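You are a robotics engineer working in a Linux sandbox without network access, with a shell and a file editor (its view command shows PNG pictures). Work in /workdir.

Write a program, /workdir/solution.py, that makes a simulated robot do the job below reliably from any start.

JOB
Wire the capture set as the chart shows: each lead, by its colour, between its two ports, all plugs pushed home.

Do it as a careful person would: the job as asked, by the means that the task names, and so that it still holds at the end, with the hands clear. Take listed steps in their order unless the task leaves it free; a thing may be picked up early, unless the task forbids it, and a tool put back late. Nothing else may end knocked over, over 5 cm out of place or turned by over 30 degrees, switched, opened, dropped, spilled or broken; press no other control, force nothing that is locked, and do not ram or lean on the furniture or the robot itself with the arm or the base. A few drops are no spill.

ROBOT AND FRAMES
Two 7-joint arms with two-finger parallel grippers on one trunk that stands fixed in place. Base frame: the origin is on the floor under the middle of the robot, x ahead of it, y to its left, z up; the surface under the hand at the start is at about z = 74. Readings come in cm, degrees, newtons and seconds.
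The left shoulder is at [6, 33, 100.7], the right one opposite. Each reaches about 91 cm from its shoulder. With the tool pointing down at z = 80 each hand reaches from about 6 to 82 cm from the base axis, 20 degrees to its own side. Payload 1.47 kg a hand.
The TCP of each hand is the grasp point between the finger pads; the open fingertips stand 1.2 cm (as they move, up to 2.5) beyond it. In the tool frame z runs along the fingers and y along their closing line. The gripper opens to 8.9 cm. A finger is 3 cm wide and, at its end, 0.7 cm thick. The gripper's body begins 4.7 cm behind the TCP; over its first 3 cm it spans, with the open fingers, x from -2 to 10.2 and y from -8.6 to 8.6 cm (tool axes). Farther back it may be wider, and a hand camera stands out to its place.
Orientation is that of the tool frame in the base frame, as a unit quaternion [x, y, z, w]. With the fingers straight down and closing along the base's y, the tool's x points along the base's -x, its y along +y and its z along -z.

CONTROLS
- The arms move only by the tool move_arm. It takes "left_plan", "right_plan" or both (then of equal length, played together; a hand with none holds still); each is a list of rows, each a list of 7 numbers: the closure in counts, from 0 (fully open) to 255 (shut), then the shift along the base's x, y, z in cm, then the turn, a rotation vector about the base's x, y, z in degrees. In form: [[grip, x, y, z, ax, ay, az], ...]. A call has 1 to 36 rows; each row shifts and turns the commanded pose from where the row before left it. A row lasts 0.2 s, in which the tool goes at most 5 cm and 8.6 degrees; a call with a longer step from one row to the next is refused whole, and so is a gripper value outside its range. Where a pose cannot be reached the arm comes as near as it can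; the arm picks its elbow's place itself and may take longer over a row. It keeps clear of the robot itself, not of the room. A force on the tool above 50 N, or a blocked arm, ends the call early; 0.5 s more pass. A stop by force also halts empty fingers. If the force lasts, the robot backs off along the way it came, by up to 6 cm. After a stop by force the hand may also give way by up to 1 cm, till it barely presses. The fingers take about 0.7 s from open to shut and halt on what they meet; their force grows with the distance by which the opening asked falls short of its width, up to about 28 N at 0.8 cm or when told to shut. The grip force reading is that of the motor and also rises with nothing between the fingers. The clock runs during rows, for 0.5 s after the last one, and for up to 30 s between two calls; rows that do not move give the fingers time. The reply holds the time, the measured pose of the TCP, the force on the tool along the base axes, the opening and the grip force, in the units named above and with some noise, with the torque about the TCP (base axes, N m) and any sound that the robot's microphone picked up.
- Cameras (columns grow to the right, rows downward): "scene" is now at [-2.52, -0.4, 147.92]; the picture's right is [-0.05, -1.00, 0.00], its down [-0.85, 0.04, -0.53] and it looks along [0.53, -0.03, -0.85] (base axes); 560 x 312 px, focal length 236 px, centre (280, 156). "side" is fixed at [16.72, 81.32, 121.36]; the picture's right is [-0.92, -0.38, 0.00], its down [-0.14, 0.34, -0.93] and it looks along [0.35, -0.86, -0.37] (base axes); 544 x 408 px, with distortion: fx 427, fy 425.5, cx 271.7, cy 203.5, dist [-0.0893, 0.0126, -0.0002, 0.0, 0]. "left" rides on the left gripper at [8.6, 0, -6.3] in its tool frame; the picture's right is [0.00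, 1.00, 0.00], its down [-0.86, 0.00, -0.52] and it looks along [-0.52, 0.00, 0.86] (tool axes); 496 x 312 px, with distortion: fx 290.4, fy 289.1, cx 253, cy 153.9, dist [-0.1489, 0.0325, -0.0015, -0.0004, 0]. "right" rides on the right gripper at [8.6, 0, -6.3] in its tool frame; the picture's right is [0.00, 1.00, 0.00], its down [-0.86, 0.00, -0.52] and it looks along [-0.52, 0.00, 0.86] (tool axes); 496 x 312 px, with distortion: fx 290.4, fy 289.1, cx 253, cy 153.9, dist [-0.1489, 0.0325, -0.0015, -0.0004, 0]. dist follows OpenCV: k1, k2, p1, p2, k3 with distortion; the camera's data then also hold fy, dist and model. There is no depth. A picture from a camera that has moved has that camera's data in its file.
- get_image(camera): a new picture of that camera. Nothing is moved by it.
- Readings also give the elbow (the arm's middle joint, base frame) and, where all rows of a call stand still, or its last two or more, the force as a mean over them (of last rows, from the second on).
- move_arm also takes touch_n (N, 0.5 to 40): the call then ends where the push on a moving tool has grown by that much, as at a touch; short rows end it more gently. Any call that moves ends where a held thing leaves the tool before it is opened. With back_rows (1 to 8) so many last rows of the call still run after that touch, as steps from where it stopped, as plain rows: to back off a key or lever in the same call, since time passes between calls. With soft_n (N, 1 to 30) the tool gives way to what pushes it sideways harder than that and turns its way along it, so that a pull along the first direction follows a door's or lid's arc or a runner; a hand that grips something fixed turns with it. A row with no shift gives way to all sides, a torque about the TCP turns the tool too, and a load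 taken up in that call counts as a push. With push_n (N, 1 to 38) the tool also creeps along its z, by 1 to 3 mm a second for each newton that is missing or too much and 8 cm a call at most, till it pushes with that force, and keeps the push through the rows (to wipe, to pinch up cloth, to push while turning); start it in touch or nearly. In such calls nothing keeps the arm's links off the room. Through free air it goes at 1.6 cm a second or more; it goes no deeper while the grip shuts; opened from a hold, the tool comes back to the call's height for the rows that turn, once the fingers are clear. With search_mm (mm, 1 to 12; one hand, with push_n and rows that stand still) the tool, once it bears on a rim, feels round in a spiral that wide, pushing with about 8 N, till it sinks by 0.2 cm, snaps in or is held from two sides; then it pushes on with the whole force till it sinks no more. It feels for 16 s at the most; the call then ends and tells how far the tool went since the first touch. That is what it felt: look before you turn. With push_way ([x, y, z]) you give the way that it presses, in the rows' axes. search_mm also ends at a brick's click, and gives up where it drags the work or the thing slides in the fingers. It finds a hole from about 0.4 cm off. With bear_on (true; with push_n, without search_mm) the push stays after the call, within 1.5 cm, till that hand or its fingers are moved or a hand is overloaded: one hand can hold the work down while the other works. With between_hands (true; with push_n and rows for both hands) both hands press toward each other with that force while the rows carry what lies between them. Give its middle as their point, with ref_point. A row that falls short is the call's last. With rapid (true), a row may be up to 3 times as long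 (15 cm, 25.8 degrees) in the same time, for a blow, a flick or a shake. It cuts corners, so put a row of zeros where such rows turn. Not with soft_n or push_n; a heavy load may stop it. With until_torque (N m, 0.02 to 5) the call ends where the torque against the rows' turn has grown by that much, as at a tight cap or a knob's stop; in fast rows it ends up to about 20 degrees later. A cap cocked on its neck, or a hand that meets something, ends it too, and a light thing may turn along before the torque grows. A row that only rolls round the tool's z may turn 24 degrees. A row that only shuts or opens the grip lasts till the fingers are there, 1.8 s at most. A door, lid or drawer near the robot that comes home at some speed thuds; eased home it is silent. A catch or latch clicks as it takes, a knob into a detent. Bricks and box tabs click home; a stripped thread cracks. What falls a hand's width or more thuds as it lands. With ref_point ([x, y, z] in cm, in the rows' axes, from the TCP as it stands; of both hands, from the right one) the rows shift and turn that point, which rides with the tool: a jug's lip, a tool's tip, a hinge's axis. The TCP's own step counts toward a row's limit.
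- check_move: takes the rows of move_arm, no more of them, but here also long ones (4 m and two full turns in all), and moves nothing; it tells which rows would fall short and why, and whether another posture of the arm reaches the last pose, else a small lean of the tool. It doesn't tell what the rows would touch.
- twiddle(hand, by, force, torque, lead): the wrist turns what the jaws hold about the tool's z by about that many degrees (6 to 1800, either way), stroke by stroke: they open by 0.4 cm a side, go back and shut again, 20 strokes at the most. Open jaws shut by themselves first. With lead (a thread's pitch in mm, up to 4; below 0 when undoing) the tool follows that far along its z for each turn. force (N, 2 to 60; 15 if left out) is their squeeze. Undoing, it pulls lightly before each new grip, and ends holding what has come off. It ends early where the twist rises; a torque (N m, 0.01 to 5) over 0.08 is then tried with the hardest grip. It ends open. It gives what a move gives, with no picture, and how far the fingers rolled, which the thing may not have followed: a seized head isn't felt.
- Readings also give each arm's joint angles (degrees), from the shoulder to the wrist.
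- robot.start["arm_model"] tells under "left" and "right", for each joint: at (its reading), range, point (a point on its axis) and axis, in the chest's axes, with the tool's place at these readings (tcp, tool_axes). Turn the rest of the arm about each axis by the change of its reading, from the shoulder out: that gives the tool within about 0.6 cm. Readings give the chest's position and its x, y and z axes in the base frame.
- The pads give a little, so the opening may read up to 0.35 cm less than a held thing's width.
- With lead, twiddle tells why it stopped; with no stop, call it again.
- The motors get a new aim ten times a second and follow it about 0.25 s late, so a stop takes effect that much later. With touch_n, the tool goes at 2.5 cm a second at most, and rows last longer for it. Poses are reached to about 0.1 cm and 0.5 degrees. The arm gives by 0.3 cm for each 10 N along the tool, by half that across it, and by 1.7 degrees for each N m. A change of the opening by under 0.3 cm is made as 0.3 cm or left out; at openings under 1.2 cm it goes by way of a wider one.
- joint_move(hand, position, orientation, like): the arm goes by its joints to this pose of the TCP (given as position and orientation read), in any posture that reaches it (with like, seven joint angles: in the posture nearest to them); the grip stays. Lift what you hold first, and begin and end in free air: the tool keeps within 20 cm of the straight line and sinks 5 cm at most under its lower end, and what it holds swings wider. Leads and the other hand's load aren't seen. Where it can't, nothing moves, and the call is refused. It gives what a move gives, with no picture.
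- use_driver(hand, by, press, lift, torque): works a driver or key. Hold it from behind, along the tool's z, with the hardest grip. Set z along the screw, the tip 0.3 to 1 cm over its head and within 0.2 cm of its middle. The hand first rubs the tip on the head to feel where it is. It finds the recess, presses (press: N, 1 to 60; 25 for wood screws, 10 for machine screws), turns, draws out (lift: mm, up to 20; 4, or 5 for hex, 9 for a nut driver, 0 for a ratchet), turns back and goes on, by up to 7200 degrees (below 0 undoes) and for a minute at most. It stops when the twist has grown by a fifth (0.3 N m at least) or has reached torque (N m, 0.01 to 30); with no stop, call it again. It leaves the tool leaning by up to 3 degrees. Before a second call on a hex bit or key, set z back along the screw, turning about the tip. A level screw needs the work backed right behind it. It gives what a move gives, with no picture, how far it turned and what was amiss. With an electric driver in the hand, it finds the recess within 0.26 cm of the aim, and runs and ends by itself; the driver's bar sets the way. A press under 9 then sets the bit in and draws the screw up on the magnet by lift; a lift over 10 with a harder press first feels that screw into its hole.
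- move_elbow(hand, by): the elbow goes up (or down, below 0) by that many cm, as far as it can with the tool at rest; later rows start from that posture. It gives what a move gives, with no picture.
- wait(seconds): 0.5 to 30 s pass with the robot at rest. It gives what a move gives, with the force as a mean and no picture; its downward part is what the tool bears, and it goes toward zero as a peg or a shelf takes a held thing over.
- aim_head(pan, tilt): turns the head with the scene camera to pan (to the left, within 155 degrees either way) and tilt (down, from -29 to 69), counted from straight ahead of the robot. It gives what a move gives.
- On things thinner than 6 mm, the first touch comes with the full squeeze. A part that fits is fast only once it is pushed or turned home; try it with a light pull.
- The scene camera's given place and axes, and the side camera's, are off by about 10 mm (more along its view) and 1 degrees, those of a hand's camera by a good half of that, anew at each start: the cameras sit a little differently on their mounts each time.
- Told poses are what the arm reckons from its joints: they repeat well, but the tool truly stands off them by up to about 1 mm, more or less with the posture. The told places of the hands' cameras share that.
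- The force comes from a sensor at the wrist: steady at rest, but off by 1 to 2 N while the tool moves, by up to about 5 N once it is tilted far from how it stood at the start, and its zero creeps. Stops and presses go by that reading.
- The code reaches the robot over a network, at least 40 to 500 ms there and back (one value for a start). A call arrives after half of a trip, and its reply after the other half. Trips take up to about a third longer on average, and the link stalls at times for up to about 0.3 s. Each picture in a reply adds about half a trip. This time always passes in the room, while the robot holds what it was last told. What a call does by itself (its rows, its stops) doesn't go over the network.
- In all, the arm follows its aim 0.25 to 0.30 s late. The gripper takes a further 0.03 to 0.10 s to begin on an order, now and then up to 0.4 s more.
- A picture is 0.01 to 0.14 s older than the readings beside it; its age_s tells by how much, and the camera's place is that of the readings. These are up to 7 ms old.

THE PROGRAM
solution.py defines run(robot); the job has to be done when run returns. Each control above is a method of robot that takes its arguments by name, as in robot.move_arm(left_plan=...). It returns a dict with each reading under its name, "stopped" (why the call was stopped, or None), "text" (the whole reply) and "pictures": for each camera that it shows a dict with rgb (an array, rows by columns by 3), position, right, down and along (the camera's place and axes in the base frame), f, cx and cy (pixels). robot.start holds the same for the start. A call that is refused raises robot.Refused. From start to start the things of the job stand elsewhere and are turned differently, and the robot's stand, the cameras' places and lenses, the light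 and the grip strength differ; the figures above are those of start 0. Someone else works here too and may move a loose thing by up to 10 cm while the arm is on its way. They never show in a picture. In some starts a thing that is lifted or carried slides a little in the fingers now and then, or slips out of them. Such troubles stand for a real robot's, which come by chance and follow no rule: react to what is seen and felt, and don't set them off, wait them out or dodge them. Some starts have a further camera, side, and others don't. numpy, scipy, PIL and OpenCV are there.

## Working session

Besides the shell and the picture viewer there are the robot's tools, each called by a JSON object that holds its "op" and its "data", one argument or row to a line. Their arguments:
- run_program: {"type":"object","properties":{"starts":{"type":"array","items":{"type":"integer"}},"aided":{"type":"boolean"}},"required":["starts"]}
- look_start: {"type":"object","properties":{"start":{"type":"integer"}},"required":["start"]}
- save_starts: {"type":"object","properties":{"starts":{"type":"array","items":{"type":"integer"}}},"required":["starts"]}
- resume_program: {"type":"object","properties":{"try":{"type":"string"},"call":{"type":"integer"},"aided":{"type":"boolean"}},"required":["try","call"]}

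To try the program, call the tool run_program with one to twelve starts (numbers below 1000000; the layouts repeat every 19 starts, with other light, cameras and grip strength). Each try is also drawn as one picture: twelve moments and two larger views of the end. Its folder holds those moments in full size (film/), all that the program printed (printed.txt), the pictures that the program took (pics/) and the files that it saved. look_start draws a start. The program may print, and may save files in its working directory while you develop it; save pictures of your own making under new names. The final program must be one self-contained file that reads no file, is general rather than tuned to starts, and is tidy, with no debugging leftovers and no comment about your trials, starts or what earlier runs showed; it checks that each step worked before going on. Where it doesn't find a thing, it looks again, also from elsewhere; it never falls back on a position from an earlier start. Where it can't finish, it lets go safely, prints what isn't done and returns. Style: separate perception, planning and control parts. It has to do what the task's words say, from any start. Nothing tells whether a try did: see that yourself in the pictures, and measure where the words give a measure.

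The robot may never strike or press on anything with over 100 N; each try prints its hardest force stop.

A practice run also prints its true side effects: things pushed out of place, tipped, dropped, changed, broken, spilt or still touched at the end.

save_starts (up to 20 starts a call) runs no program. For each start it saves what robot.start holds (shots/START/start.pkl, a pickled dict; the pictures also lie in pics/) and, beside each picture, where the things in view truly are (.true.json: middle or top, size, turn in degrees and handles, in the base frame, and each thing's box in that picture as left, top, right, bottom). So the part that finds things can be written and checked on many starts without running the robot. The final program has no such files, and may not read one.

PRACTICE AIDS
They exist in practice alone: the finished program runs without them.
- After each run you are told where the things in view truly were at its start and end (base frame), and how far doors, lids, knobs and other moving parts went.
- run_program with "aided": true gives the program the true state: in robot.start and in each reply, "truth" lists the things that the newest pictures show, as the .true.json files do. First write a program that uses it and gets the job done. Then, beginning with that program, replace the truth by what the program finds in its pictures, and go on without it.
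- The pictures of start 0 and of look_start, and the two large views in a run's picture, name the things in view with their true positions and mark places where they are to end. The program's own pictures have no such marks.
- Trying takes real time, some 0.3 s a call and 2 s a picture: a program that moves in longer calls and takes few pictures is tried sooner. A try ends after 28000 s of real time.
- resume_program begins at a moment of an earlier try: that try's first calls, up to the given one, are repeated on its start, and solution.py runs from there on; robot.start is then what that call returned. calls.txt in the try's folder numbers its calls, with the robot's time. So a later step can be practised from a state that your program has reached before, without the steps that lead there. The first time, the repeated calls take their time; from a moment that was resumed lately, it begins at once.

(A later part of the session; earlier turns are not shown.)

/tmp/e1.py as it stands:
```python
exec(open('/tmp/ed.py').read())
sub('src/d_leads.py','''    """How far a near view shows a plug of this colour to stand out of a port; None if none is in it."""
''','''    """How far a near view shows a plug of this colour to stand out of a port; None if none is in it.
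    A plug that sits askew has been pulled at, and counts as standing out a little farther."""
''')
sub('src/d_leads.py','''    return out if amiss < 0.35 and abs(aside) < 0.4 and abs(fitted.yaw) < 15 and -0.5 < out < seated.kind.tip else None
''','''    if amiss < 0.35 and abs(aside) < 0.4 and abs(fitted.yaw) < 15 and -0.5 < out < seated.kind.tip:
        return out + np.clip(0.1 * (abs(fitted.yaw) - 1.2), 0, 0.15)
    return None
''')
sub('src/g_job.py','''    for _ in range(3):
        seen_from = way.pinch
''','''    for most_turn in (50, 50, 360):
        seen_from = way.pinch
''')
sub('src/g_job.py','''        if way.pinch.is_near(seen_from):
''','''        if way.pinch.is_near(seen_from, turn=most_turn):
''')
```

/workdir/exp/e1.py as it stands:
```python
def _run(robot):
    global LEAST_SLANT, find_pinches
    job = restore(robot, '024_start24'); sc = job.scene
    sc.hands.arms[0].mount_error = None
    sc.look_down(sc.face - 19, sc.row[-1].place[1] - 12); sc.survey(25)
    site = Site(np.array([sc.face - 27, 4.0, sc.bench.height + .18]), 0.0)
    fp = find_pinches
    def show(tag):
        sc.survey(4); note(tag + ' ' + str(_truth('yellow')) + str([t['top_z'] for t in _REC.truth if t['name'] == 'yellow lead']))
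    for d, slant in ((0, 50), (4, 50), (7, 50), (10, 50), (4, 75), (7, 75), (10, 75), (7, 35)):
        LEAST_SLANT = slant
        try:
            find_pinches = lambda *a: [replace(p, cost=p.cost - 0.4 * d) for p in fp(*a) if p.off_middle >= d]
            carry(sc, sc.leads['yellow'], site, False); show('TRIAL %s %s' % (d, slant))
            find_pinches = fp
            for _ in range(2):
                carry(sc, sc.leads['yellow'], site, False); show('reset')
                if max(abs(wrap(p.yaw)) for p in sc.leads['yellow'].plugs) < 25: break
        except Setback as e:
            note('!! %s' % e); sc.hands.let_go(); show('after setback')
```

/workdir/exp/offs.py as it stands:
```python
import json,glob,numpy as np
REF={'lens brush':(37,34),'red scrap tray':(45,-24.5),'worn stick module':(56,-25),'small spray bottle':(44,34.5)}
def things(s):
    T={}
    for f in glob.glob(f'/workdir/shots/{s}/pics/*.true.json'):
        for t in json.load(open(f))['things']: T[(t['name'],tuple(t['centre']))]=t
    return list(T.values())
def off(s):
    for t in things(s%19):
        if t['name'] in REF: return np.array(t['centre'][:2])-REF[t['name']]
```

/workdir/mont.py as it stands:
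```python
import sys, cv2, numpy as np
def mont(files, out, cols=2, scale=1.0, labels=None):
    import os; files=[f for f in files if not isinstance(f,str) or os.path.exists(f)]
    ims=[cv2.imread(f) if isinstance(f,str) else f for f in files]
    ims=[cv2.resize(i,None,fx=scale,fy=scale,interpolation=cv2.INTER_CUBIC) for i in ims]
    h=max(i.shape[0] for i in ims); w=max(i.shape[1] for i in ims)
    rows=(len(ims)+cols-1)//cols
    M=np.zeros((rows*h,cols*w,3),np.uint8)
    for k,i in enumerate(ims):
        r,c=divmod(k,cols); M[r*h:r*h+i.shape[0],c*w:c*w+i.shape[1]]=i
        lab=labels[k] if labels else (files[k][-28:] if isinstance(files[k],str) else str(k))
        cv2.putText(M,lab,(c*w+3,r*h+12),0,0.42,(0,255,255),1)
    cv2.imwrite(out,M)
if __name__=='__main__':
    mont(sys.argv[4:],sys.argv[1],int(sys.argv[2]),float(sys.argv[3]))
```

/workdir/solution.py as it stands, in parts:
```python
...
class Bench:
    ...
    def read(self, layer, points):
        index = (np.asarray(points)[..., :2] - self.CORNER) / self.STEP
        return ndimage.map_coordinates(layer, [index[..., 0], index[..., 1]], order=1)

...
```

```bash
cd /workdir && sed -n 1,215p src/d_leads.py
```

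```text
# ======================================================================================
# Perception: the bench and the leads on it
# ======================================================================================


@dataclass
class Plug:
    """A plug: the middle of its moulded body, the way its tip points, and by how much that is raised."""
    kind: Kind
    centre: np.ndarray
    yaw: float
    pitch: float = 0.0

    def points(self, own):
        """Points given in the plug's own axes."""
        return self.centre + Rotation.from_euler("yz", [-self.pitch, self.yaw], degrees=True).apply(own)

    @property
    def tail(self):
        return self.centre - heading(self.yaw) * (self.kind.length / 2 + BOOT_LENGTH)

    @property
    def area(self):
        half = self.kind.length / 2
        return placed(patch((-half, half + self.kind.tip), (-self.kind.width / 2, self.kind.width / 2), 0.4),
                      self.centre, self.yaw)

    @property
    def top(self):
        """Points along the middle of the body's upper side."""
        return placed(patch((-1.2, 1.2), (-0.3, 0.3)), self.centre + UP * self.kind.height / 2, self.yaw)

    def resting_on(self, height):
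        """The plug shifted up or down till its body or its tip touches the bench."""
        tip = [self.kind.length / 2 + self.kind.tip, 0, -CABLE_RADIUS]
        lowest = self.points(np.vstack([body_corners(self.kind), tip]))[:, 2].min()
        return replace(self, centre=self.centre + UP * (height - lowest))


@dataclass
class Lead:
    """A lead as it lies: its plugs, and its cable's course from the first of them to the second."""
    colour: str
    plugs: list
    cable: np.ndarray

    @property
    def middle(self):
        return self.cable[len(self.cable) // 2]

    @property
    def area(self):
        return np.vstack([self.cable] + [plug.area for plug in self.plugs])

    @property
    def inward(self):
        """The way from the cable's middle into its bend."""
        middle = len(self.cable) // 2
        return bearing(self.cable[middle - 24:middle + 25].mean(0) - self.middle)

    def is_looped(self):
        return self.looped.any()

    @property
    def looped(self):
        """For each point of the cable, whether it lies on a closed loop."""
        looped = np.zeros(len(self.cable), bool)
        for first, last in cKDTree(self.cable[:, :2]).query_pairs(0.9):
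            looped[first:last + 1] |= 5 < (last - first) * CABLE_STEP < 22
        return looped

    @property
    def fold(self):
        """A bend that stands upright shows as a loop too narrow for the cable to lie in, and turns the
        plugs on edge. Gives a point just inside its end and the way along it, or None."""
        loop = self.cable[self.looped]
        if not 0 < len(loop) * CABLE_STEP < 17:
            return None
        centre = loop.mean(0)
        way = bearing(loop[0] + loop[-1] - 2 * centre)
        if np.ptp(loop @ heading(way + 90)) > 2.2:
            return None
        return centre + heading(way) * (((loop - centre) @ heading(way)).min() + 1.3), way


class Bench:
    """A map of the bench from above, kept up from the newest views."""
    STEP = 0.2
    CORNER = np.array([0.0, -70.0])

    def __init__(self, height):
        x, y = np.mgrid[0:80:self.STEP, 0:140:self.STEP] + self.CORNER[:, None, None]
        self.cells = np.dstack([x, y, np.zeros_like(x)])
        self.shares = {colour: np.zeros_like(x) for colour in KINDS}
        self.bare = np.zeros_like(x)
        self.shunned = np.zeros(x.shape, bool)
        self.front = 0.0
        self.set_height(height)

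    def set_height(self, height):
        self.height = height
        self.cells[..., 2] = height + CABLE_LEVEL

    def update(self, view, centre, radius):
        """Takes over what the view shows within a radius."""
        fresh = (np.linalg.norm(self.cells[..., :2] - centre[:2], axis=2) < radius) & view.sees(self.cells)
        self.bare[fresh] = view.sample(view.bare, self.cells[fresh])
        for colour, share in self.shares.items():
            share[fresh] = view.sample(view.shares[colour], self.cells[fresh])

    def read(self, layer, points):
        index = (np.asarray(points)[..., :2] - self.CORNER) / self.STEP
        return ndimage.map_coordinates(layer, [index[..., 0], index[..., 1]], order=1)

    def coloured(self, colours):
        return np.max([np.zeros_like(self.bare)] + [self.shares[colour] for colour in colours], axis=0)

    def slender(self, colour):
        """The shares of a colour, without things of that colour that are broader than any plug."""
        depth = self.distance_to(ndimage.gaussian_filter(self.shares[colour], 1.5) < 0.3)
        broad = ndimage.binary_propagation(depth > 2.2, mask=depth > 0.6)
        return self.shares[colour] * (self.distance_to(broad) > 1.2)

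    def distance_to(self, mask):
        return ndimage.distance_transform_edt(~mask) * self.STEP

    def distance_from(self, points):
        return cKDTree(points[:, :2]).query(self.cells[..., :2], distance_upper_bound=3)[0]

    def room_among(self, clutter, colours):
        """The distance to clutter, to leads of these colours, and to spots where a grasp has failed."""
        return self.distance_to(clutter | self.shunned | (self.coloured(colours) > 0.3))

    def shun(self, point):
        self.shunned |= self.distance_from(point[None]) < self.STEP

    def forget(self, lead):
        """Wipes a lead off the map, as it no longer lies there."""
        self.shares[lead.colour][:] = 0
        self.bare[self.distance_from(lead.area) < 1.5] = 1

    def clutter(self, leads):
        """Where there is something else than bare bench, thin cables and these leads."""
        taken = self.bare < 0.5
        for lead in leads:
            taken &= self.distance_from(lead.area) > 1.0
        return ndimage.binary_opening(taken, np.ones((6, 6)))

    def back_edge(self):
        """The x at which the widest strip of bare bench ends."""
        middle = np.abs(self.cells[0, :, 1]) < 12
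        strips = ndimage.label(self.bare[:, middle].mean(1) > 0.4)[0]
        return self.cells[strips == 1 + np.bincount(strips)[1:].argmax(), 0, 0].max()


def find_plugs(bench, colour):
    """The plugs of this colour that the map shows, the clearest first."""
    kind = KINDS[colour]
    own = np.minimum(bench.slender(colour) / 0.75, 1)
    perhaps = np.maximum(own, 0.7 * np.minimum(bench.coloured(set(KINDS) - {colour}) / 0.4, 1))
    long, wide = kind.length / 2, kind.width / 2
    body = patch((-long + 0.2, long - 0.2), (-wide + 0.15, wide - 0.15), 0.3)
    boot = patch((-long - BOOT_LENGTH - 0.4, -long - 0.4), (0, 0))
    around = np.vstack([patch((-long - 0.5, long + 0.5), (y, y), 0.4) for y in (-wide - 0.45, wide + 0.45)]
                       + [patch((long + 0.5, long + 0.9), (-wide, wide), 0.4)])

    solid = ndimage.gaussian_filter(own, 0.45 / bench.STEP)
    peaks = (solid == ndimage.maximum_filter(solid, 9)) & (solid > 0.55)
    found = []
    for peak in bench.cells[peaks]:
        centres = (peak + patch((-1, 1), (-1, 1)))[:, None]

        def likeness(yaw):
            on_body, on_boot, beside = (bench.read(layer, placed(part, centres, yaw)).mean(1)
                                        for layer, part in ((perhaps, body), (perhaps, boot), (own, around)))
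            score = 0.7 * on_body + 0.3 * on_boot - beside
            return score.max(), yaw, centres[score >= score.max() - 0.01].mean((0, 1))

        found.append(max(map(likeness, range(-180, 180, 6)), key=lambda match: match[0]))
    plugs = []
    for score, yaw, centre in sorted(found, key=lambda match: -match[0]):
        if score > 0.6 and all(np.linalg.norm((centre - plug.centre)[:2]) > 1.3 for plug in plugs):
            plugs.append(Plug(kind, np.array([*centre[:2], bench.height + kind.height / 2]), yaw))
    return plugs


class Courses:
    """The smooth courses that a cable of one colour may take over the map, as a graph whose nodes
    are a cell and a direction."""
    MOVES = np.array(sorted(((a, b) for a in range(-2, 3) for b in range(-2, 3) if np.gcd(a, b) == 1), key=bearing))

    def __init__(self, bench, colour):
        self.bench = bench
        own = ndimage.gaussian_filter(bench.slender(colour), 0.7)
        hidden = ndimage.maximum_filter(bench.coloured(set(KINDS) - {colour}), 3) > 0.2
        self.doubt = 1 - np.maximum(0.8 * np.minimum(own / 0.25, 1) + 0.2 * own, 0.5 * hidden)
        near = np.pad((bench.distance_to(own > 0.1) < np.where(hidden, 2.5, 1.0))[2:-2, 2:-2], 2)
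        index = np.where(near, np.cumsum(near).reshape(near.shape) - 1, -1)
        cells, count = np.argwhere(near), len(self.MOVES)
        self.points = bench.cells[near]
        self.plain = np.flatnonzero(own[near] > 0.2)
        edges = []
        for k, move in enumerate(self.MOVES):
            reached = index[tuple((cells + move).T)]
            begin = np.flatnonzero(reached >= 0)
            doubt = (self.doubt[near][begin] + self.doubt[near][reached[begin]]) / 2
            cost = np.linalg.norm(move) * bench.STEP * (0.3 + 2 * doubt)
            edges += [(cost + 0.15 * abs(turn), begin * count + (k + turn) % count, reached[begin] * count + k)
                      for turn in (-1, 0, 1)]
        cost, begin, end = map(np.concatenate, zip(*edges))
        self.graph = csr_matrix((cost, (begin, end)), shape=(len(cells) * count,) * 2)

    def from_plug(self, plug):
        """The cheapest courses from a plug's tail to every node: their costs and each node's forerunner."""
```

```bash
cd /workdir && sed -i "s#'src/#'#g" /tmp/e1.py && python3 /tmp/e1.py; diff -r src src_040; cat build.sh; ./build.sh final; python3 exp/lint.py; grep -n "DEBUG\|_show\|_REC" solution.py; awk 'length>120' solution.py; python3 -c "import ast;ast.parse(open('solution.py').read())"; grep -n "open(\|pickle\|imwrite\|truth" solution.py
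```

```text
diff -r src/d_leads.py src_040/d_leads.py
387,388c387
<     """How far a near view shows a plug of this colour to stand out of a port; None if none is in it.
<     A plug that sits askew has been pulled at, and counts as standing out a little farther."""
---
>     """How far a near view shows a plug of this colour to stand out of a port; None if none is in it."""
393,395c392
<     if amiss < 0.35 and abs(aside) < 0.4 and abs(fitted.yaw) < 15 and -0.5 < out < seated.kind.tip:
<         return out + np.clip(0.1 * (abs(fitted.yaw) - 1.2), 0, 0.15)
<     return None
---
>     return out if amiss < 0.35 and abs(aside) < 0.4 and abs(fitted.yaw) < 15 and -0.5 < out < seated.kind.tip else None
diff -r src/g_job.py src_040/g_job.py
159c159
<     for most_turn in (50, 50, 360):
---
>     for _ in range(3):
171c171
<         if way.pinch.is_near(seen_from, turn=most_turn):
---
>         if way.pinch.is_near(seen_from):
#!/bin/sh
cd /workdir
python3 - "$1" <<'P'
import sys,glob,re,ast
text="\n\n\n".join(open(f).read().strip("\n") for f in sorted(glob.glob("src/[a-y]_*.py")))+"\n"
if sys.argv[1]=="final":
    text="".join(l for l in text.splitlines(True) if "DEBUG" not in l)
else:
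    text+="".join(open(f).read() for f in ["exp/shim.py",*filter(None,sys.argv[1:])])
ast.parse(text); open("solution.py","w").write(text); print(text.count("\n"),"lines")
P
2147 lines
unused local awkwardness pinch
unused local courses lead
unused local courses from_clutter
unused local courses bench
unused local way_back lead
undefined set()
```

{"op": "run_program", "data": {
  "starts": [2071,2072,2074,2075,2077,2078,2080,2083,2084,2086,2088,2089]
}}

```text
start 2071: the program ran to its end; ended at 774 s after 428 calls; force stops 0; side effects: none; picture: runs/041_start2071/film.png
truly, at the start (base frame, cm): orange lead middle [36.4, 4.2, 74.3]; orange plug middle [47.9, 4.0, 74.5], turned -103.0 degrees; orange plug middle [46.8, -0.7, 74.5], turned -103.0 degrees; blue lead middle [32.0, -12.0, 74.3]; blue plug middle [43.1, -8.8, 74.6], turned -86.0 degrees; blue plug middle [43.4, -13.5, 74.6], turned -86.0 degrees; yellow lead middle [33.7, 20.9, 74.3]; yellow plug middle [45.0, 23.3, 74.6], turned -90.0 degrees; yellow plug middle [45.0, 18.5, 74.6], turned -90.0 degrees; green lead middle [43.9, 14.5, 74.5]; green plug middle [52.0, 22.0, 74.6], turned -103.0 degrees; green plug middle [51.0, 17.3, 74.6], turned -101.0 degrees; small spray bottle middle [44.0, 34.5, 79.3], turned -90.0 degrees; lens brush middle [37.0, 34.0, 78.4], turned -90.0 degrees; caddy middle [59.5, 47.2, 75.4], turned -90.0 degrees; duster middle [36.4, 49.3, 76.1], its own corners [[28.3, 54.2, 74.3], [35.1, 48.7, 74.1], [32.3, 44.5, 76.2], [44.2, 60.3, 74.1]], 28% lying open
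truly, at the end (base frame, cm): orange lead middle [43.0, 23.1, 75.8]; orange plug middle [53.9, 28.4, 77.2], turned -90.0 degrees; orange plug middle [53.9, 17.5, 77.2], turned -90.0 degrees; blue lead middle [42.9, 18.6, 75.6]; blue plug middle [53.9, 23.6, 77.2], turned -90.0 degrees; blue plug middle [53.9, 13.3, 77.2], turned -90.0 degrees; yellow lead middle [43.1, 2.5, 75.6]; yellow plug middle [53.9, 9.1, 77.1], turned -90.0 degrees; yellow plug middle [53.9, -4.3, 77.2], turned -90.0 degrees; green lead middle [50.0, -9.1, 75.6]; green plug middle [54.2, -14.5, 77.2], turned -90.0 degrees; green plug middle [54.2, 4.9, 77.2], turned -90.0 degrees
Done: all plugs were seen home in their ports.

start 2072: the program ran to its end; ended at 868 s after 511 calls; force stops 0; side effects: none; picture: runs/041_start2072/film.png
truly, at the start (base frame, cm): orange lead middle [34.4, -4.0, 74.3]; orange plug middle [44.0, 2.3, 74.5], turned -69.0 degrees; orange plug middle [45.7, -2.1, 74.5], turned -69.0 degrees; blue lead middle [34.0, -16.3, 74.3]; blue plug middle [43.0, -9.1, 74.6], turned -63.0 degrees; blue plug middle [45.2, -13.3, 74.6], turned -63.0 degrees; yellow lead middle [35.5, 29.7, 74.3]; yellow plug middle [46.8, 27.2, 74.6], turned -114.0 degrees; yellow plug middle [44.8, 22.9, 74.6], turned -114.0 degrees; green lead middle [35.5, 7.8, 74.3]; green plug middle [46.0, 13.0, 74.6], turned -75.0 degrees; green plug middle [47.2, 8.4, 74.6], turned -75.0 degrees; small spray bottle middle [44.0, 34.5, 79.3], turned -90.0 degrees; lens brush middle [37.0, 34.0, 78.4], turned -90.0 degrees; duster middle [36.4, 49.3, 76.1], its own corners [[28.3, 54.2, 74.3], [35.2, 48.6, 74.1], [32.3, 44.5, 76.2], [44.2, 60.3, 74.1]], 28% lying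 open; red scrap tray middle [45.0, -24.5, 75.0], turned -90.0 degrees
truly, at the end (base frame, cm): orange lead middle [43.0, 23.0, 75.7]; orange plug middle [53.9, 28.4, 77.2], turned -90.0 degrees; orange plug middle [53.9, 17.5, 77.2], turned -90.0 degrees; blue lead middle [42.9, 18.8, 75.8]; blue plug middle [53.9, 23.6, 77.2], turned -90.0 degrees; blue plug middle [53.9, 13.3, 77.2], turned -90.0 degrees; yellow lead middle [43.1, 2.4, 75.6]; yellow plug middle [53.9, 9.1, 77.2], turned -90.0 degrees; yellow plug middle [53.9, -4.3, 77.2], turned -90.0 degrees; green lead middle [43.8, -4.8, 75.8]; green plug middle [54.2, 4.9, 77.2], turned -89.0 degrees; green plug middle [54.2, -14.5, 77.2], turned -90.0 degrees
Done: all plugs were seen home in their ports.

start 2074: the program ran to its end; ended at 919 s after 495 calls; force stops 0; side effects: none; picture: runs/041_start2074/film.png
truly, at the start (base frame, cm): orange lead middle [33.2, -6.6, 74.3]; orange plug middle [42.2, 0.6, 74.5], turned -63.0 degrees; orange plug middle [44.3, -3.7, 74.5], turned -63.0 degrees; blue lead middle [34.9, -17.7, 74.3]; blue plug middle [46.2, -15.0, 74.6], turned -89.0 degrees; blue plug middle [46.3, -19.8, 74.6], turned -89.0 degrees; yellow lead middle [32.0, 24.2, 74.3]; yellow plug middle [43.0, 20.7, 74.6], turned -119.0 degrees; yellow plug middle [40.7, 16.6, 74.6], turned -119.0 degrees; green lead middle [28.3, 8.2, 74.3]; green plug middle [40.0, 9.4, 74.6], turned -96.0 degrees; green plug middle [39.5, 4.6, 74.6], turned -96.0 degrees; small spray bottle middle [39.0, 29.5, 79.3], turned -90.0 degrees; lens brush middle [32.0, 29.0, 78.4], turned -90.0 degrees; red scrap tray middle [40.0, -29.5, 75.0], turned -90.0 degrees; worn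 stick module middle [51.0, -30.0, 76.0], turned -90.0 degrees
truly, at the end (base frame, cm): orange lead middle [38.0, 18.0, 75.7]; orange plug middle [48.9, 23.4, 77.2], turned -90.0 degrees; orange plug middle [48.9, 12.5, 77.2], turned -90.0 degrees; blue lead middle [37.9, 13.6, 75.8]; blue plug middle [48.9, 18.6, 77.2], turned -90.0 degrees; blue plug middle [48.9, 8.3, 77.2], turned -90.0 degrees; yellow lead middle [38.1, -2.7, 75.6]; yellow plug middle [48.9, 4.1, 77.2], turned -90.0 degrees; yellow plug middle [49.0, -9.3, 77.2], turned -90.0 degrees; green lead middle [38.8, -9.7, 75.9]; green plug middle [49.2, -0.1, 77.2], turned -90.0 degrees; green plug middle [49.2, -19.5, 77.2], turned -90.0 degrees
Done: all plugs were seen home in their ports.

start 2075: the program ran to its end; ended at 784 s after 455 calls; force stops 0; side effects: none; picture: runs/041_start2075/film.png
truly, at the start (base frame, cm): orange lead middle [32.5, 10.8, 74.3]; orange plug middle [43.5, 7.4, 74.5], turned -119.0 degrees; orange plug middle [41.2, 3.2, 74.5], turned -119.0 degrees; blue lead middle [36.3, -2.5, 74.3]; blue plug middle [47.1, 1.6, 74.6], turned -82.0 degrees; blue plug middle [47.8, -3.2, 74.6], turned -82.0 degrees; yellow lead middle [24.2, 26.0, 74.3]; yellow plug middle [35.8, 26.6, 74.6], turned -99.0 degrees; yellow plug middle [35.0, 21.9, 74.6], turned -99.0 degrees; green lead middle [35.7, 18.4, 74.6]; green plug middle [47.0, 21.3, 74.6], turned -87.0 degrees; green plug middle [47.2, 16.6, 74.6], turned -87.0 degrees; wiring chart middle [75.4, 16.2, 92.8], turned -91.0 degrees; small spray bottle middle [39.0, 39.5, 79.3], turned -90.0 degrees; lens brush middle [32.0, 39.0, 78.4], turned -90.0 degrees; worn stick module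 middle [51.0, -20.0, 76.0], turned -90.0 degrees
truly, at the end (base frame, cm): orange lead middle [38.0, 28.1, 75.6]; orange plug middle [48.9, 33.4, 77.2], turned -89.0 degrees; orange plug middle [48.9, 22.5, 77.2], turned -90.0 degrees; blue lead middle [37.9, 23.7, 75.9]; blue plug middle [48.9, 28.6, 77.2], turned -90.0 degrees; blue plug middle [48.9, 18.3, 77.2], turned -90.0 degrees; yellow lead middle [38.2, 7.9, 75.7]; yellow plug middle [48.9, 14.1, 77.2], turned -90.0 degrees; yellow plug middle [48.9, 0.7, 77.2], turned -90.0 degrees; green lead middle [38.8, 0.3, 75.9]; green plug middle [49.2, 9.9, 77.2], turned -90.0 degrees; green plug middle [49.2, -9.5, 77.2], turned -90.0 degrees
Done: all plugs were seen home in their ports.

start 2077: the program ran to its end; ended at 946 s after 525 calls; force stops 0; side effects: none; picture: runs/041_start2077/film.png
truly, at the start (base frame, cm): orange lead middle [32.7, -8.9, 74.5]; orange plug middle [43.7, -4.6, 74.5], turned -82.0 degrees; orange plug middle [43.9, -9.3, 74.5], turned -82.0 degrees; blue lead middle [36.0, -15.9, 74.4]; blue plug middle [47.0, -18.3, 74.6], turned -114.0 degrees; blue plug middle [45.4, -22.9, 74.6], turned -117.0 degrees; yellow lead middle [36.0, 14.0, 74.3]; yellow plug middle [47.5, 12.7, 74.6], turned -109.0 degrees; yellow plug middle [45.9, 8.1, 74.6], turned -109.0 degrees; green lead middle [38.1, 0.1, 74.3]; green plug middle [49.3, 3.9, 74.6], turned -83.0 degrees; green plug middle [49.9, -0.9, 74.6], turned -83.0 degrees; small spray bottle middle [44.0, 24.5, 79.3], turned -90.0 degrees; lens brush middle [37.0, 24.0, 78.4], turned -90.0 degrees; red scrap tray middle [45.0, -34.5, 75.0], turned -90.0 degrees; worn stick module middle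 [56.0, -35.0, 76.0], turned -90.0 degrees
truly, at the end (base frame, cm): orange lead middle [43.0, 12.9, 75.6]; orange plug middle [53.9, 18.4, 77.2], turned -90.0 degrees; orange plug middle [53.9, 7.5, 77.2], turned -90.0 degrees; blue lead middle [42.9, 8.6, 75.8]; blue plug middle [53.9, 13.6, 77.2], turned -90.0 degrees; blue plug middle [53.9, 3.3, 77.2], turned -90.0 degrees; yellow lead middle [43.1, -7.6, 75.5]; yellow plug middle [53.9, -0.9, 77.2], turned -90.0 degrees; yellow plug middle [53.9, -14.3, 77.1], turned -90.0 degrees; green lead middle [43.9, -14.8, 75.6]; green plug middle [54.2, -5.1, 77.2], turned -90.0 degrees; green plug middle [54.2, -24.5, 77.2], turned -90.0 degrees
Done: all plugs were seen home in their ports.

start 2078: the program ran to its end; ended at 972 s after 535 calls; force stops 0; side effects: none; picture: runs/041_start2078/film.png
truly, at the start (base frame, cm): orange lead middle [43.9, 3.7, 74.3]; orange plug middle [54.4, 8.4, 74.5], turned -78.0 degrees; orange plug middle [55.4, 3.7, 74.5], turned -78.0 degrees; blue lead middle [42.5, -6.6, 74.3]; blue plug middle [53.8, -4.5, 74.6], turned -92.0 degrees; blue plug middle [53.7, -9.3, 74.6], turned -92.0 degrees; yellow lead middle [33.3, 18.8, 74.3]; yellow plug middle [44.3, 22.2, 74.6], turned -85.0 degrees; yellow plug middle [44.7, 17.5, 74.6], turned -85.0 degrees; green lead middle [43.0, 20.3, 74.8]; green plug middle [54.1, 23.3, 74.6], turned -86.0 degrees; green plug middle [54.5, 18.5, 74.6], turned -86.0 degrees; small spray bottle middle [49.0, 39.5, 79.3], turned -90.0 degrees; lens brush middle [42.0, 39.0, 78.4], turned -90.0 degrees; duster middle [41.4, 54.3, 76.1], its own corners [[33.3, 59.2, 74.3], [40.1, 53.7, 74.1], [37.3,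 49.5, 76.2], [49.2, 65.3, 74.1]], 28% lying open; red scrap tray middle [50.0, -19.5, 75.0], turned -90.0 degrees
truly, at the end (base frame, cm): orange lead middle [48.0, 28.1, 75.7]; orange plug middle [58.9, 33.4, 77.2], turned -90.0 degrees; orange plug middle [58.9, 22.5, 77.2], turned -90.0 degrees; blue lead middle [47.9, 23.5, 75.8]; blue plug middle [58.9, 28.6, 77.2], turned -90.0 degrees; blue plug middle [58.9, 18.3, 77.2], turned -90.0 degrees; yellow lead middle [48.1, 7.4, 75.6]; yellow plug middle [58.9, 14.1, 77.2], turned -90.0 degrees; yellow plug middle [58.9, 0.7, 77.2], turned -90.0 degrees; green lead middle [48.8, 0.3, 76.2]; green plug middle [59.2, 9.9, 77.2], turned -90.0 degrees; green plug middle [59.2, -9.5, 77.2], turned -90.0 degrees
Done: all plugs were seen home in their ports.

start 2080: the program ran to its end; ended at 951 s after 494 calls; force stops 0; side effects: none; picture: runs/041_start2080/film.png
truly, at the start (base frame, cm): orange lead middle [41.1, 7.9, 74.3]; orange plug middle [52.4, 5.2, 74.5], turned -112.0 degrees; orange plug middle [50.2, 0.9, 74.5], turned -118.0 degrees; blue lead middle [38.4, -1.8, 74.3]; blue plug middle [49.5, -5.0, 74.6], turned -118.0 degrees; blue plug middle [47.3, -9.2, 74.6], turned -118.0 degrees; yellow lead middle [38.8, 24.8, 74.3]; yellow plug middle [49.8, 28.2, 74.6], turned -85.0 degrees; yellow plug middle [50.2, 23.4, 74.6], turned -85.0 degrees; green lead middle [36.7, 14.9, 74.4]; green plug middle [48.1, 18.7, 74.6], turned -81.0 degrees; green plug middle [48.2, 14.1, 74.6], turned -82.0 degrees; small spray bottle middle [44.0, 34.5, 79.3], turned -90.0 degrees; lens brush middle [37.0, 34.0, 78.4], turned -90.0 degrees; red scrap tray middle [45.0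, -24.5, 75.0], turned -90.0 degrees; worn stick module middle [56.0, -25.0, 76.0], turned -90.0 degrees
truly, at the end (base frame, cm): orange lead middle [43.0, 23.0, 75.7]; orange plug middle [53.9, 28.4, 77.2], turned -90.0 degrees; orange plug middle [53.9, 17.5, 77.2], turned -90.0 degrees; blue lead middle [42.9, 18.5, 75.8]; blue plug middle [53.9, 23.6, 77.2], turned -90.0 degrees; blue plug middle [53.9, 13.3, 77.2], turned -90.0 degrees; yellow lead middle [43.1, 2.3, 75.6]; yellow plug middle [53.9, 9.1, 77.2], turned -90.0 degrees; yellow plug middle [53.9, -4.3, 77.2], turned -90.0 degrees; green lead middle [43.9, -4.9, 75.6]; green plug middle [54.2, 4.9, 77.2], turned -90.0 degrees; green plug middle [54.2, -14.5, 77.2], turned -90.0 degrees
Done: all plugs were seen home in their ports.

start 2083: the program ran to its end; ended at 1459 s after 781 calls; force stops 0; side effects: none; picture: runs/041_start2083/film.png
truly, at the start (base frame, cm): orange lead middle [34.1, -1.5, 74.4]; orange plug middle [43.0, 4.1, 74.5], turned -77.0 degrees; orange plug middle [46.2, 0.6, 74.5], turned -74.0 degrees; blue lead middle [33.5, -6.9, 74.4]; blue plug middle [44.7, -10.2, 74.6], turned -122.0 degrees; blue plug middle [42.2, -14.4, 74.6], turned -117.0 degrees; yellow lead middle [33.3, 17.3, 74.3]; yellow plug middle [43.7, 22.7, 74.6], turned -71.0 degrees; yellow plug middle [44.5, 18.5, 74.6], turned -74.0 degrees; green lead middle [32.6, 11.7, 74.4]; green plug middle [44.2, 11.2, 74.6], turned -102.0 degrees; green plug middle [43.7, 8.4, 74.6], turned -97.0 degrees; small spray bottle middle [39.0, 34.5, 79.3], turned -90.0 degrees; lens brush middle [32.0, 34.0, 78.4], turned -90.0 degrees; red scrap tray middle [40.0, -24.5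, 75.0], turned -90.0 degrees; worn stick module middle [51.0, -25.0, 76.0], turned -90.0 degrees
truly, at the end (base frame, cm): orange lead middle [37.9, 23.1, 75.8]; orange plug middle [48.9, 28.4, 77.2], turned -90.0 degrees; orange plug middle [48.9, 17.5, 77.2], turned -90.0 degrees; blue lead middle [37.9, 18.7, 75.7]; blue plug middle [48.9, 23.6, 77.2], turned -90.0 degrees; blue plug middle [48.9, 13.3, 77.2], turned -90.0 degrees; yellow lead middle [38.2, 2.5, 75.6]; yellow plug middle [48.9, 9.1, 77.2], turned -90.0 degrees; yellow plug middle [48.9, -4.3, 77.2], turned -90.0 degrees; green lead middle [38.8, -4.8, 75.8]; green plug middle [49.2, 4.9, 77.2], turned -90.0 degrees; green plug middle [49.2, -14.5, 77.2], turned -90.0 degrees
Setback: the yellow plug does not go home.
Setback: the green plug does not go home.
Done: all plugs were seen home in their ports.

start 2084: the program ran to its end; ended at 1129 s after 533 calls; force stops 0; side effects: none; picture: runs/041_start2084/film.png
truly, at the start (base frame, cm): orange lead middle [33.6, -2.8, 74.4]; orange plug middle [44.3, -7.3, 74.5], turned -126.0 degrees; orange plug middle [41.4, -11.2, 74.6], turned -125.0 degrees; blue lead middle [40.9, -9.5, 74.3]; blue plug middle [51.8, -13.1, 74.6], turned -120.0 degrees; blue plug middle [49.4, -17.3, 74.6], turned -120.0 degrees; yellow lead middle [34.5, 21.3, 74.3]; yellow plug middle [45.6, 18.0, 74.6], turned -120.0 degrees; yellow plug middle [43.3, 13.9, 74.6], turned -120.0 degrees; green lead middle [41.2, 12.6, 74.4]; green plug middle [52.6, 10.4, 74.6], turned -111.0 degrees; green plug middle [50.9, 5.9, 74.6], turned -111.0 degrees; small spray bottle middle [44.0, 24.5, 79.3], turned -90.0 degrees; lens brush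 middle [37.0, 24.0, 78.4], turned -90.0 degrees; red scrap tray middle [45.0, -34.5, 75.0], turned -90.0 degrees; worn stick module middle [56.0, -35.0, 76.0], turned -90.0 degrees
truly, at the end (base frame, cm): orange lead middle [43.0, 13.2, 75.6]; orange plug middle [53.9, 18.4, 77.2], turned -90.0 degrees; orange plug middle [53.9, 7.5, 77.2], turned -90.0 degrees; blue lead middle [42.9, 8.6, 75.7]; blue plug middle [53.9, 13.6, 77.2], turned -90.0 degrees; blue plug middle [53.9, 3.3, 77.2], turned -90.0 degrees; yellow lead middle [43.1, -7.6, 75.7]; yellow plug middle [53.9, -0.9, 77.2], turned -90.0 degrees; yellow plug middle [54.0, -14.3, 77.2], turned -90.0 degrees; green lead middle [43.9, -14.6, 75.5]; green plug middle [54.2, -5.1, 77.2], turned -90.0 degrees; green plug middle [54.2, -24.5, 77.2], turned -90.0 degrees
Setback: the fingers met something beside the plug.
Done: all plugs were seen home in their ports.

start 2086: the program ran to its end; ended at 866 s after 429 calls; force stops 0; side effects: none; picture: runs/041_start2086/film.png
truly, at the start (base frame, cm): orange lead middle [36.5, -2.6, 74.4]; orange plug middle [46.6, 2.9, 74.5], turned -75.0 degrees; orange plug middle [48.0, -1.8, 74.6], turned -74.0 degrees; blue lead middle [38.4, -7.4, 74.3]; blue plug middle [48.7, -12.6, 74.6], turned -129.0 degrees; blue plug middle [45.7, -16.3, 74.6], turned -129.0 degrees; yellow lead middle [36.3, 15.3, 74.3]; yellow plug middle [45.1, 22.8, 74.6], turned -62.0 degrees; yellow plug middle [47.3, 18.6, 74.6], turned -62.0 degrees; green lead middle [41.2, 5.4, 74.7]; green plug middle [52.5, 7.2, 74.6], turned -88.0 degrees; green plug middle [52.6, 2.4, 74.6], turned -88.0 degrees; red scrap tray middle [45.0, -24.5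, 75.0], turned -90.0 degrees; worn stick module middle [56.0, -25.0, 76.0], turned -90.0 degrees; pink parts holder middle [56.0, -25.0, 74.5], turned -90.0 degrees; lens brush middle [37.0, 34.0, 78.4], turned -90.0 degrees
truly, at the end (base frame, cm): orange lead middle [43.0, 23.0, 75.7]; orange plug middle [53.9, 28.4, 77.2], turned -90.0 degrees; orange plug middle [54.0, 17.5, 77.2], turned -90.0 degrees; blue lead middle [42.9, 18.6, 75.8]; blue plug middle [53.9, 23.6, 77.2], turned -90.0 degrees; blue plug middle [53.9, 13.3, 77.2], turned -90.0 degrees; yellow lead middle [43.1, 2.5, 75.6]; yellow plug middle [53.9, 9.1, 77.2], turned -90.0 degrees; yellow plug middle [53.9, -4.3, 77.2], turned -90.0 degrees; green lead middle [43.9, -4.4, 76.3]; green plug middle [54.2, 4.9, 77.2], turned -90.0 degrees; green plug middle [54.2, -14.5, 77.2], turned -90.0 degrees
Done: all plugs were seen home in their ports.

start 2088: the program ran to its end; ended at 724 s after 429 calls; force stops 0; side effects: none; picture: runs/041_start2088/film.png
truly, at the start (base frame, cm): orange lead middle [36.4, -3.9, 74.3]; orange plug middle [47.9, -5.2, 74.5], turned -108.0 degrees; orange plug middle [46.4, -9.7, 74.5], turned -108.0 degrees; blue lead middle [35.4, -21.1, 74.3]; blue plug middle [46.1, -16.5, 74.6], turned -79.0 degrees; blue plug middle [47.0, -21.2, 74.6], turned -79.0 degrees; yellow lead middle [40.7, 11.8, 74.3]; yellow plug middle [50.4, 18.1, 74.6], turned -69.0 degrees; yellow plug middle [52.1, 13.6, 74.6], turned -69.0 degrees; green lead middle [46.3, -1.3, 74.3]; green plug middle [57.7, 0.0, 74.6], turned -88.0 degrees; green plug middle [57.8, -4.8, 74.6], turned -88.0 degrees; lens brush middle [42.0, 24.0, 78.4],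 turned -90.0 degrees; small spray bottle middle [49.0, 24.5, 79.3], turned -90.0 degrees; duster middle [41.4, 39.3, 76.1], its own corners [[33.3, 44.2, 74.3], [40.1, 38.7, 74.1], [37.3, 34.5, 76.2], [49.2, 50.3, 74.1]], 28% lying open; red scrap tray middle [50.0, -34.5, 75.0], turned -90.0 degrees
truly, at the end (base frame, cm): orange lead middle [48.0, 13.3, 75.6]; orange plug middle [58.9, 18.4, 77.2], turned -90.0 degrees; orange plug middle [58.9, 7.5, 77.2], turned -90.0 degrees; blue lead middle [47.9, 8.6, 75.7]; blue plug middle [58.9, 13.6, 77.2], turned -90.0 degrees; blue plug middle [58.9, 3.3, 77.2], turned -90.0 degrees; yellow lead middle [48.1, -7.6, 75.6]; yellow plug middle [58.9, -0.9, 77.2], turned -90.0 degrees; yellow plug middle [58.9, -14.3, 77.2], turned -90.0 degrees; green lead middle [49.0, -14.3, 75.6]; green plug middle [59.2, -5.1, 77.2], turned -90.0 degrees; green plug middle [59.2, -24.5, 77.2], turned -90.0 degrees
Done: all plugs were seen home in their ports.

start 2089: the program ran to its end; ended at 1196 s after 686 calls; force stops 0; side effects: none; picture: runs/041_start2089/film.png
truly, at the start (base frame, cm): orange lead middle [45.1, 8.8, 74.8]; orange plug middle [55.8, 5.0, 74.5], turned -122.0 degrees; orange plug middle [53.3, 0.9, 74.5], turned -122.0 degrees; blue lead middle [34.8, -4.4, 74.3]; blue plug middle [46.4, -4.8, 74.6], turned -104.0 degrees; blue plug middle [45.2, -9.5, 74.6], turned -104.0 degrees; yellow lead middle [40.2, 16.0, 74.4]; yellow plug middle [48.9, 23.7, 74.6], turned -62.0 degrees; yellow plug middle [51.2, 19.5, 74.6], turned -62.0 degrees; green lead middle [39.2, 12.2, 74.4]; green plug middle [50.7, 13.4, 74.6], turned -95.0 degrees; green plug middle [50.8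, 10.0, 74.6], turned -90.0 degrees; lens brush middle [42.0, 34.0, 78.4], turned -90.0 degrees; small spray bottle middle [49.0, 34.5, 79.3], turned -90.0 degrees; red scrap tray middle [50.0, -24.5, 75.0], turned -90.0 degrees; duster middle [41.4, 49.3, 76.1], its own corners [[33.3, 54.2, 74.3], [40.2, 48.6, 74.1], [37.3, 44.5, 76.2], [49.2, 60.3, 74.1]], 28% lying open
truly, at the end (base frame, cm): orange lead middle [48.0, 23.1, 76.2]; orange plug middle [59.0, 28.4, 77.2], turned -90.0 degrees; orange plug middle [58.9, 17.5, 77.2], turned -90.0 degrees; blue lead middle [47.9, 18.6, 75.6]; blue plug middle [58.9, 23.6, 77.2], turned -90.0 degrees; blue plug middle [58.9, 13.3, 77.2], turned -90.0 degrees; yellow lead middle [49.3, 2.4, 76.0]; yellow plug middle [58.9, -4.3, 77.2], turned -90.0 degrees; yellow plug middle [58.9, 9.1, 77.2], turned -88.0 degrees; green lead middle [48.9, -5.1, 75.8]; green plug middle [59.2, -14.5, 77.2], turned 89.0 degrees; green plug middle [59.2, 4.9, 77.2], turned 90.0 degrees
Setback: the yellow plug is not where it was seen.
Setback: the yellow plug is not where it was seen.
Setback: the yellow plug is not where it was seen.
Done: all plugs were seen home in their ports.
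```

```bash
cd /workdir && cp -r src src_041 && cp solution.py solution_041.py && ls runs/041_start2083 runs/041_start2083/pics | head -20; ls runs/041_start2083/pics | wc -l; head -c 1500 runs/041_start2083/calls.txt; echo; cat runs/041_start2083/printed.txt; cat exp/snap.py exp/resume.py exp/env.py
```

```text
runs/041_start2083:
calls.txt
film
film.png
pics
printed.txt
solution.py

runs/041_start2083/pics:
000_left.json
000_left.png
000_right.json
000_right.png
000_scene.json
000_scene.png
000_side.json
000_side.png
005_right.json
005_right.png
008_right.json
242
1 2.3 s joint_move
2 5.2 s joint_move
3 7.8 s joint_move
4 8.0 s get_image
5 10.7 s move_arm
6 10.9 s get_image
7 16.7 s joint_move
8 16.9 s get_image
9 18.8 s move_arm
10 19.0 s get_image
11 21.8 s move_arm
12 26.6 s joint_move
13 28.5 s move_arm
14 29.9 s move_arm
15 34.1 s move_arm
16 36.0 s move_arm
17 37.9 s move_arm
18 40.2 s joint_move
19 40.4 s get_image
20 43.2 s joint_move
21 45.8 s joint_move
22 46.0 s get_image
23 48.7 s move_arm
24 48.9 s get_image
25 51.2 s move_arm
26 54.2 s joint_move
27 55.6 s move_arm
28 55.8 s get_image
29 57.1 s move_arm
30 58.8 s joint_move
31 60.1 s move_arm
32 60.3 s get_image
33 61.7 s move_arm
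34 63.7 s joint_move
35 65.9 s move_arm
36 66.1 s get_image
37 67.4 s move_arm
38 69.5 s joint_move
39 71.7 s move_arm
40 71.9 s get_image
41 73.2 s move_arm
42 74.7 s joint_move
43 76.0 s move_arm
44 76.2 s get_image
45 78.2 s move_arm
46 80.8 s joint_move
47 84.6 s joint_move
48 84.8 s get_image
49 86.6 s move_arm
50 86.8 s get_image
51 90.3 s joint_move
52 90.5 s get_image
53 92.3 s move_arm
54 92.5 s get_image
55 94.2 s joint_move
56 94.4 s get_image
57 96.7 s move_arm
58 96.8 s get_image
59 100.2 s move_arm
60 105.8 s joint_move
61 107.2 s move_arm
62 107.4 s get_image
63 108.8 s move_arm
64 109.9 s move_arm
65 115.7 s joint_move
66 117.2 s move_arm
67 117.4 s get_image
68 128.8 s move_arm
69 133.9 s joint_move
70 135.5 s move_arm
71 135.7 s get_image
72 138.1 s move_arm
73 141.0 s move_arm
74 144.5 s move_arm
75 145.4 s move_arm
76 146.8 s
Setback: the yellow plug does not go home.
Setback: the green plug does not go home.
Done: all plugs were seen home in their ports.
# usage: snap.py SRC RUN CALL -> /workdir/exp/state.pkl : the Job at the last step boundary at or before CALL
import sys,types,glob,pickle,copy
sys.path[:0]=['/workdir/exp','/workdir']
src,run,upto=sys.argv[1],sys.argv[2],int(sys.argv[3])
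old=types.ModuleType('old'); sys.modules['old']=old; O=old.__dict__
for _f in sorted(glob.glob(f'/workdir/{src}/[a-y]_*.py')): exec(compile(open(_f).read(),_f,'exec'),O)
O.update(DEBUG=[],_show=lambda l:'',load=lambda f:pickle.load(open(f,'rb'))); exec(open('/workdir/exp/replay.py').read(),O)
R=O['Replay'](run,upto); j=O['Job'](R); step=O['Job'].step; last=[None]
def st(self):
    for a in self.scene.hands.arms: a.robot=None
    last[0]=(R.k,pickle.dumps(self))
    for a in self.scene.hands.arms: a.robot=R
    step(self)
O['Job'].step=st
try: j.work()
except O['Stop']: pass
open('/workdir/exp/state.pkl','wb').write(last[0][1]); print('resume at call',last[0][0])
class _U(pickle.Unpickler):
    def find_class(s, m, n): return globals()[n] if m == 'old' else super().find_class(m, n)
def _run(robot):
    job = _U(open('/workdir/exp/state.pkl', 'rb')).load()
    for a in job.scene.hands.arms: a.robot = robot
    job.work(); job.leave()
import sys,glob,pickle,os,time; sys.path[:0]=['/workdir/exp','/workdir']
from mont import mont
from offs import off
def load(f): return pickle.load(open(f,'rb'))
for _f in sorted(glob.glob('/workdir/'+os.environ.get('SRC','src')+'/[a-y]_*.py')): exec(compile(open(_f).read(),_f,'exec'))
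S9=[2,3,4,5,6,7,8,10,11,12,14,17]
def told_mount(s,h):
    st=load(f'/workdir/shots/{s}/start.pkl'); o,a=told_place(st['pictures'][h]); R=Rotation.from_quat(st[h+'_orientation'])
    return R.inv().apply(o-st[h+'_position']),R.inv().apply(a)
DEBUG=[]
COL={'orange':(0,110,255),'yellow':(0,255,255),'green':(0,255,0),'blue':(255,120,0)}
def draw(bench,leads=(),box=(14,58,-42,40),o=(0,0),k=6,extra=()):
    y,x=np.meshgrid(np.arange(box[3],box[2],-1/k)+o[1],np.arange(box[1],box[0],-1/k)+o[0]); G=np.dstack([x,y])
    im=sum(bench.read(bench.shares[c],G)[...,None]*COL[c] for c in COL)*.8+bench.read(bench.clutter([l for l in leads if l])*1.,G)[...,None]*60
    im=np.clip(im,0,255).astype(np.uint8)
    P=lambda p:np.round(np.c_[(box[3]+o[1]-np.atleast_2d(p)[:,1])*k,(box[1]+o[0]-np.atleast_2d(p)[:,0])*k]).astype(np.int32)
    for l in leads:
        if l is None: continue
        cv2.polylines(im,[P(l.cable)],False,(255,255,255),1); cv2.circle(im,tuple(P(l.cable[len(l.cable)//2])[0].tolist()),3,(255,0,255),-1)
        for p in l.plugs: cv2.arrowedLine(im,tuple(P(p.tail)[0].tolist()),tuple(P(p.centre+3*heading(p.yaw))[0].tolist()),(255,255,255),1)
    for pts,c in extra: cv2.polylines(im,[P(pts)],True,c,1)
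    return im
PY=np.array([28.45,23.6,17.5,13.3,9.1,4.9,-4.3,-14.5]); CH={'orange':[0,2],'blue':[1,3],'yellow':[4,6],'green':[5,7]}
def _show(l):
    c, a = l
    return c[0].upper() if a == WIRED else (c[0] + '@%d,%d,%d' % (*a.point[:2].round(), a.yaw) if isinstance(a, Site) else c[0] + '~%d,%d' % (a.turn, a.shift[0]))
```

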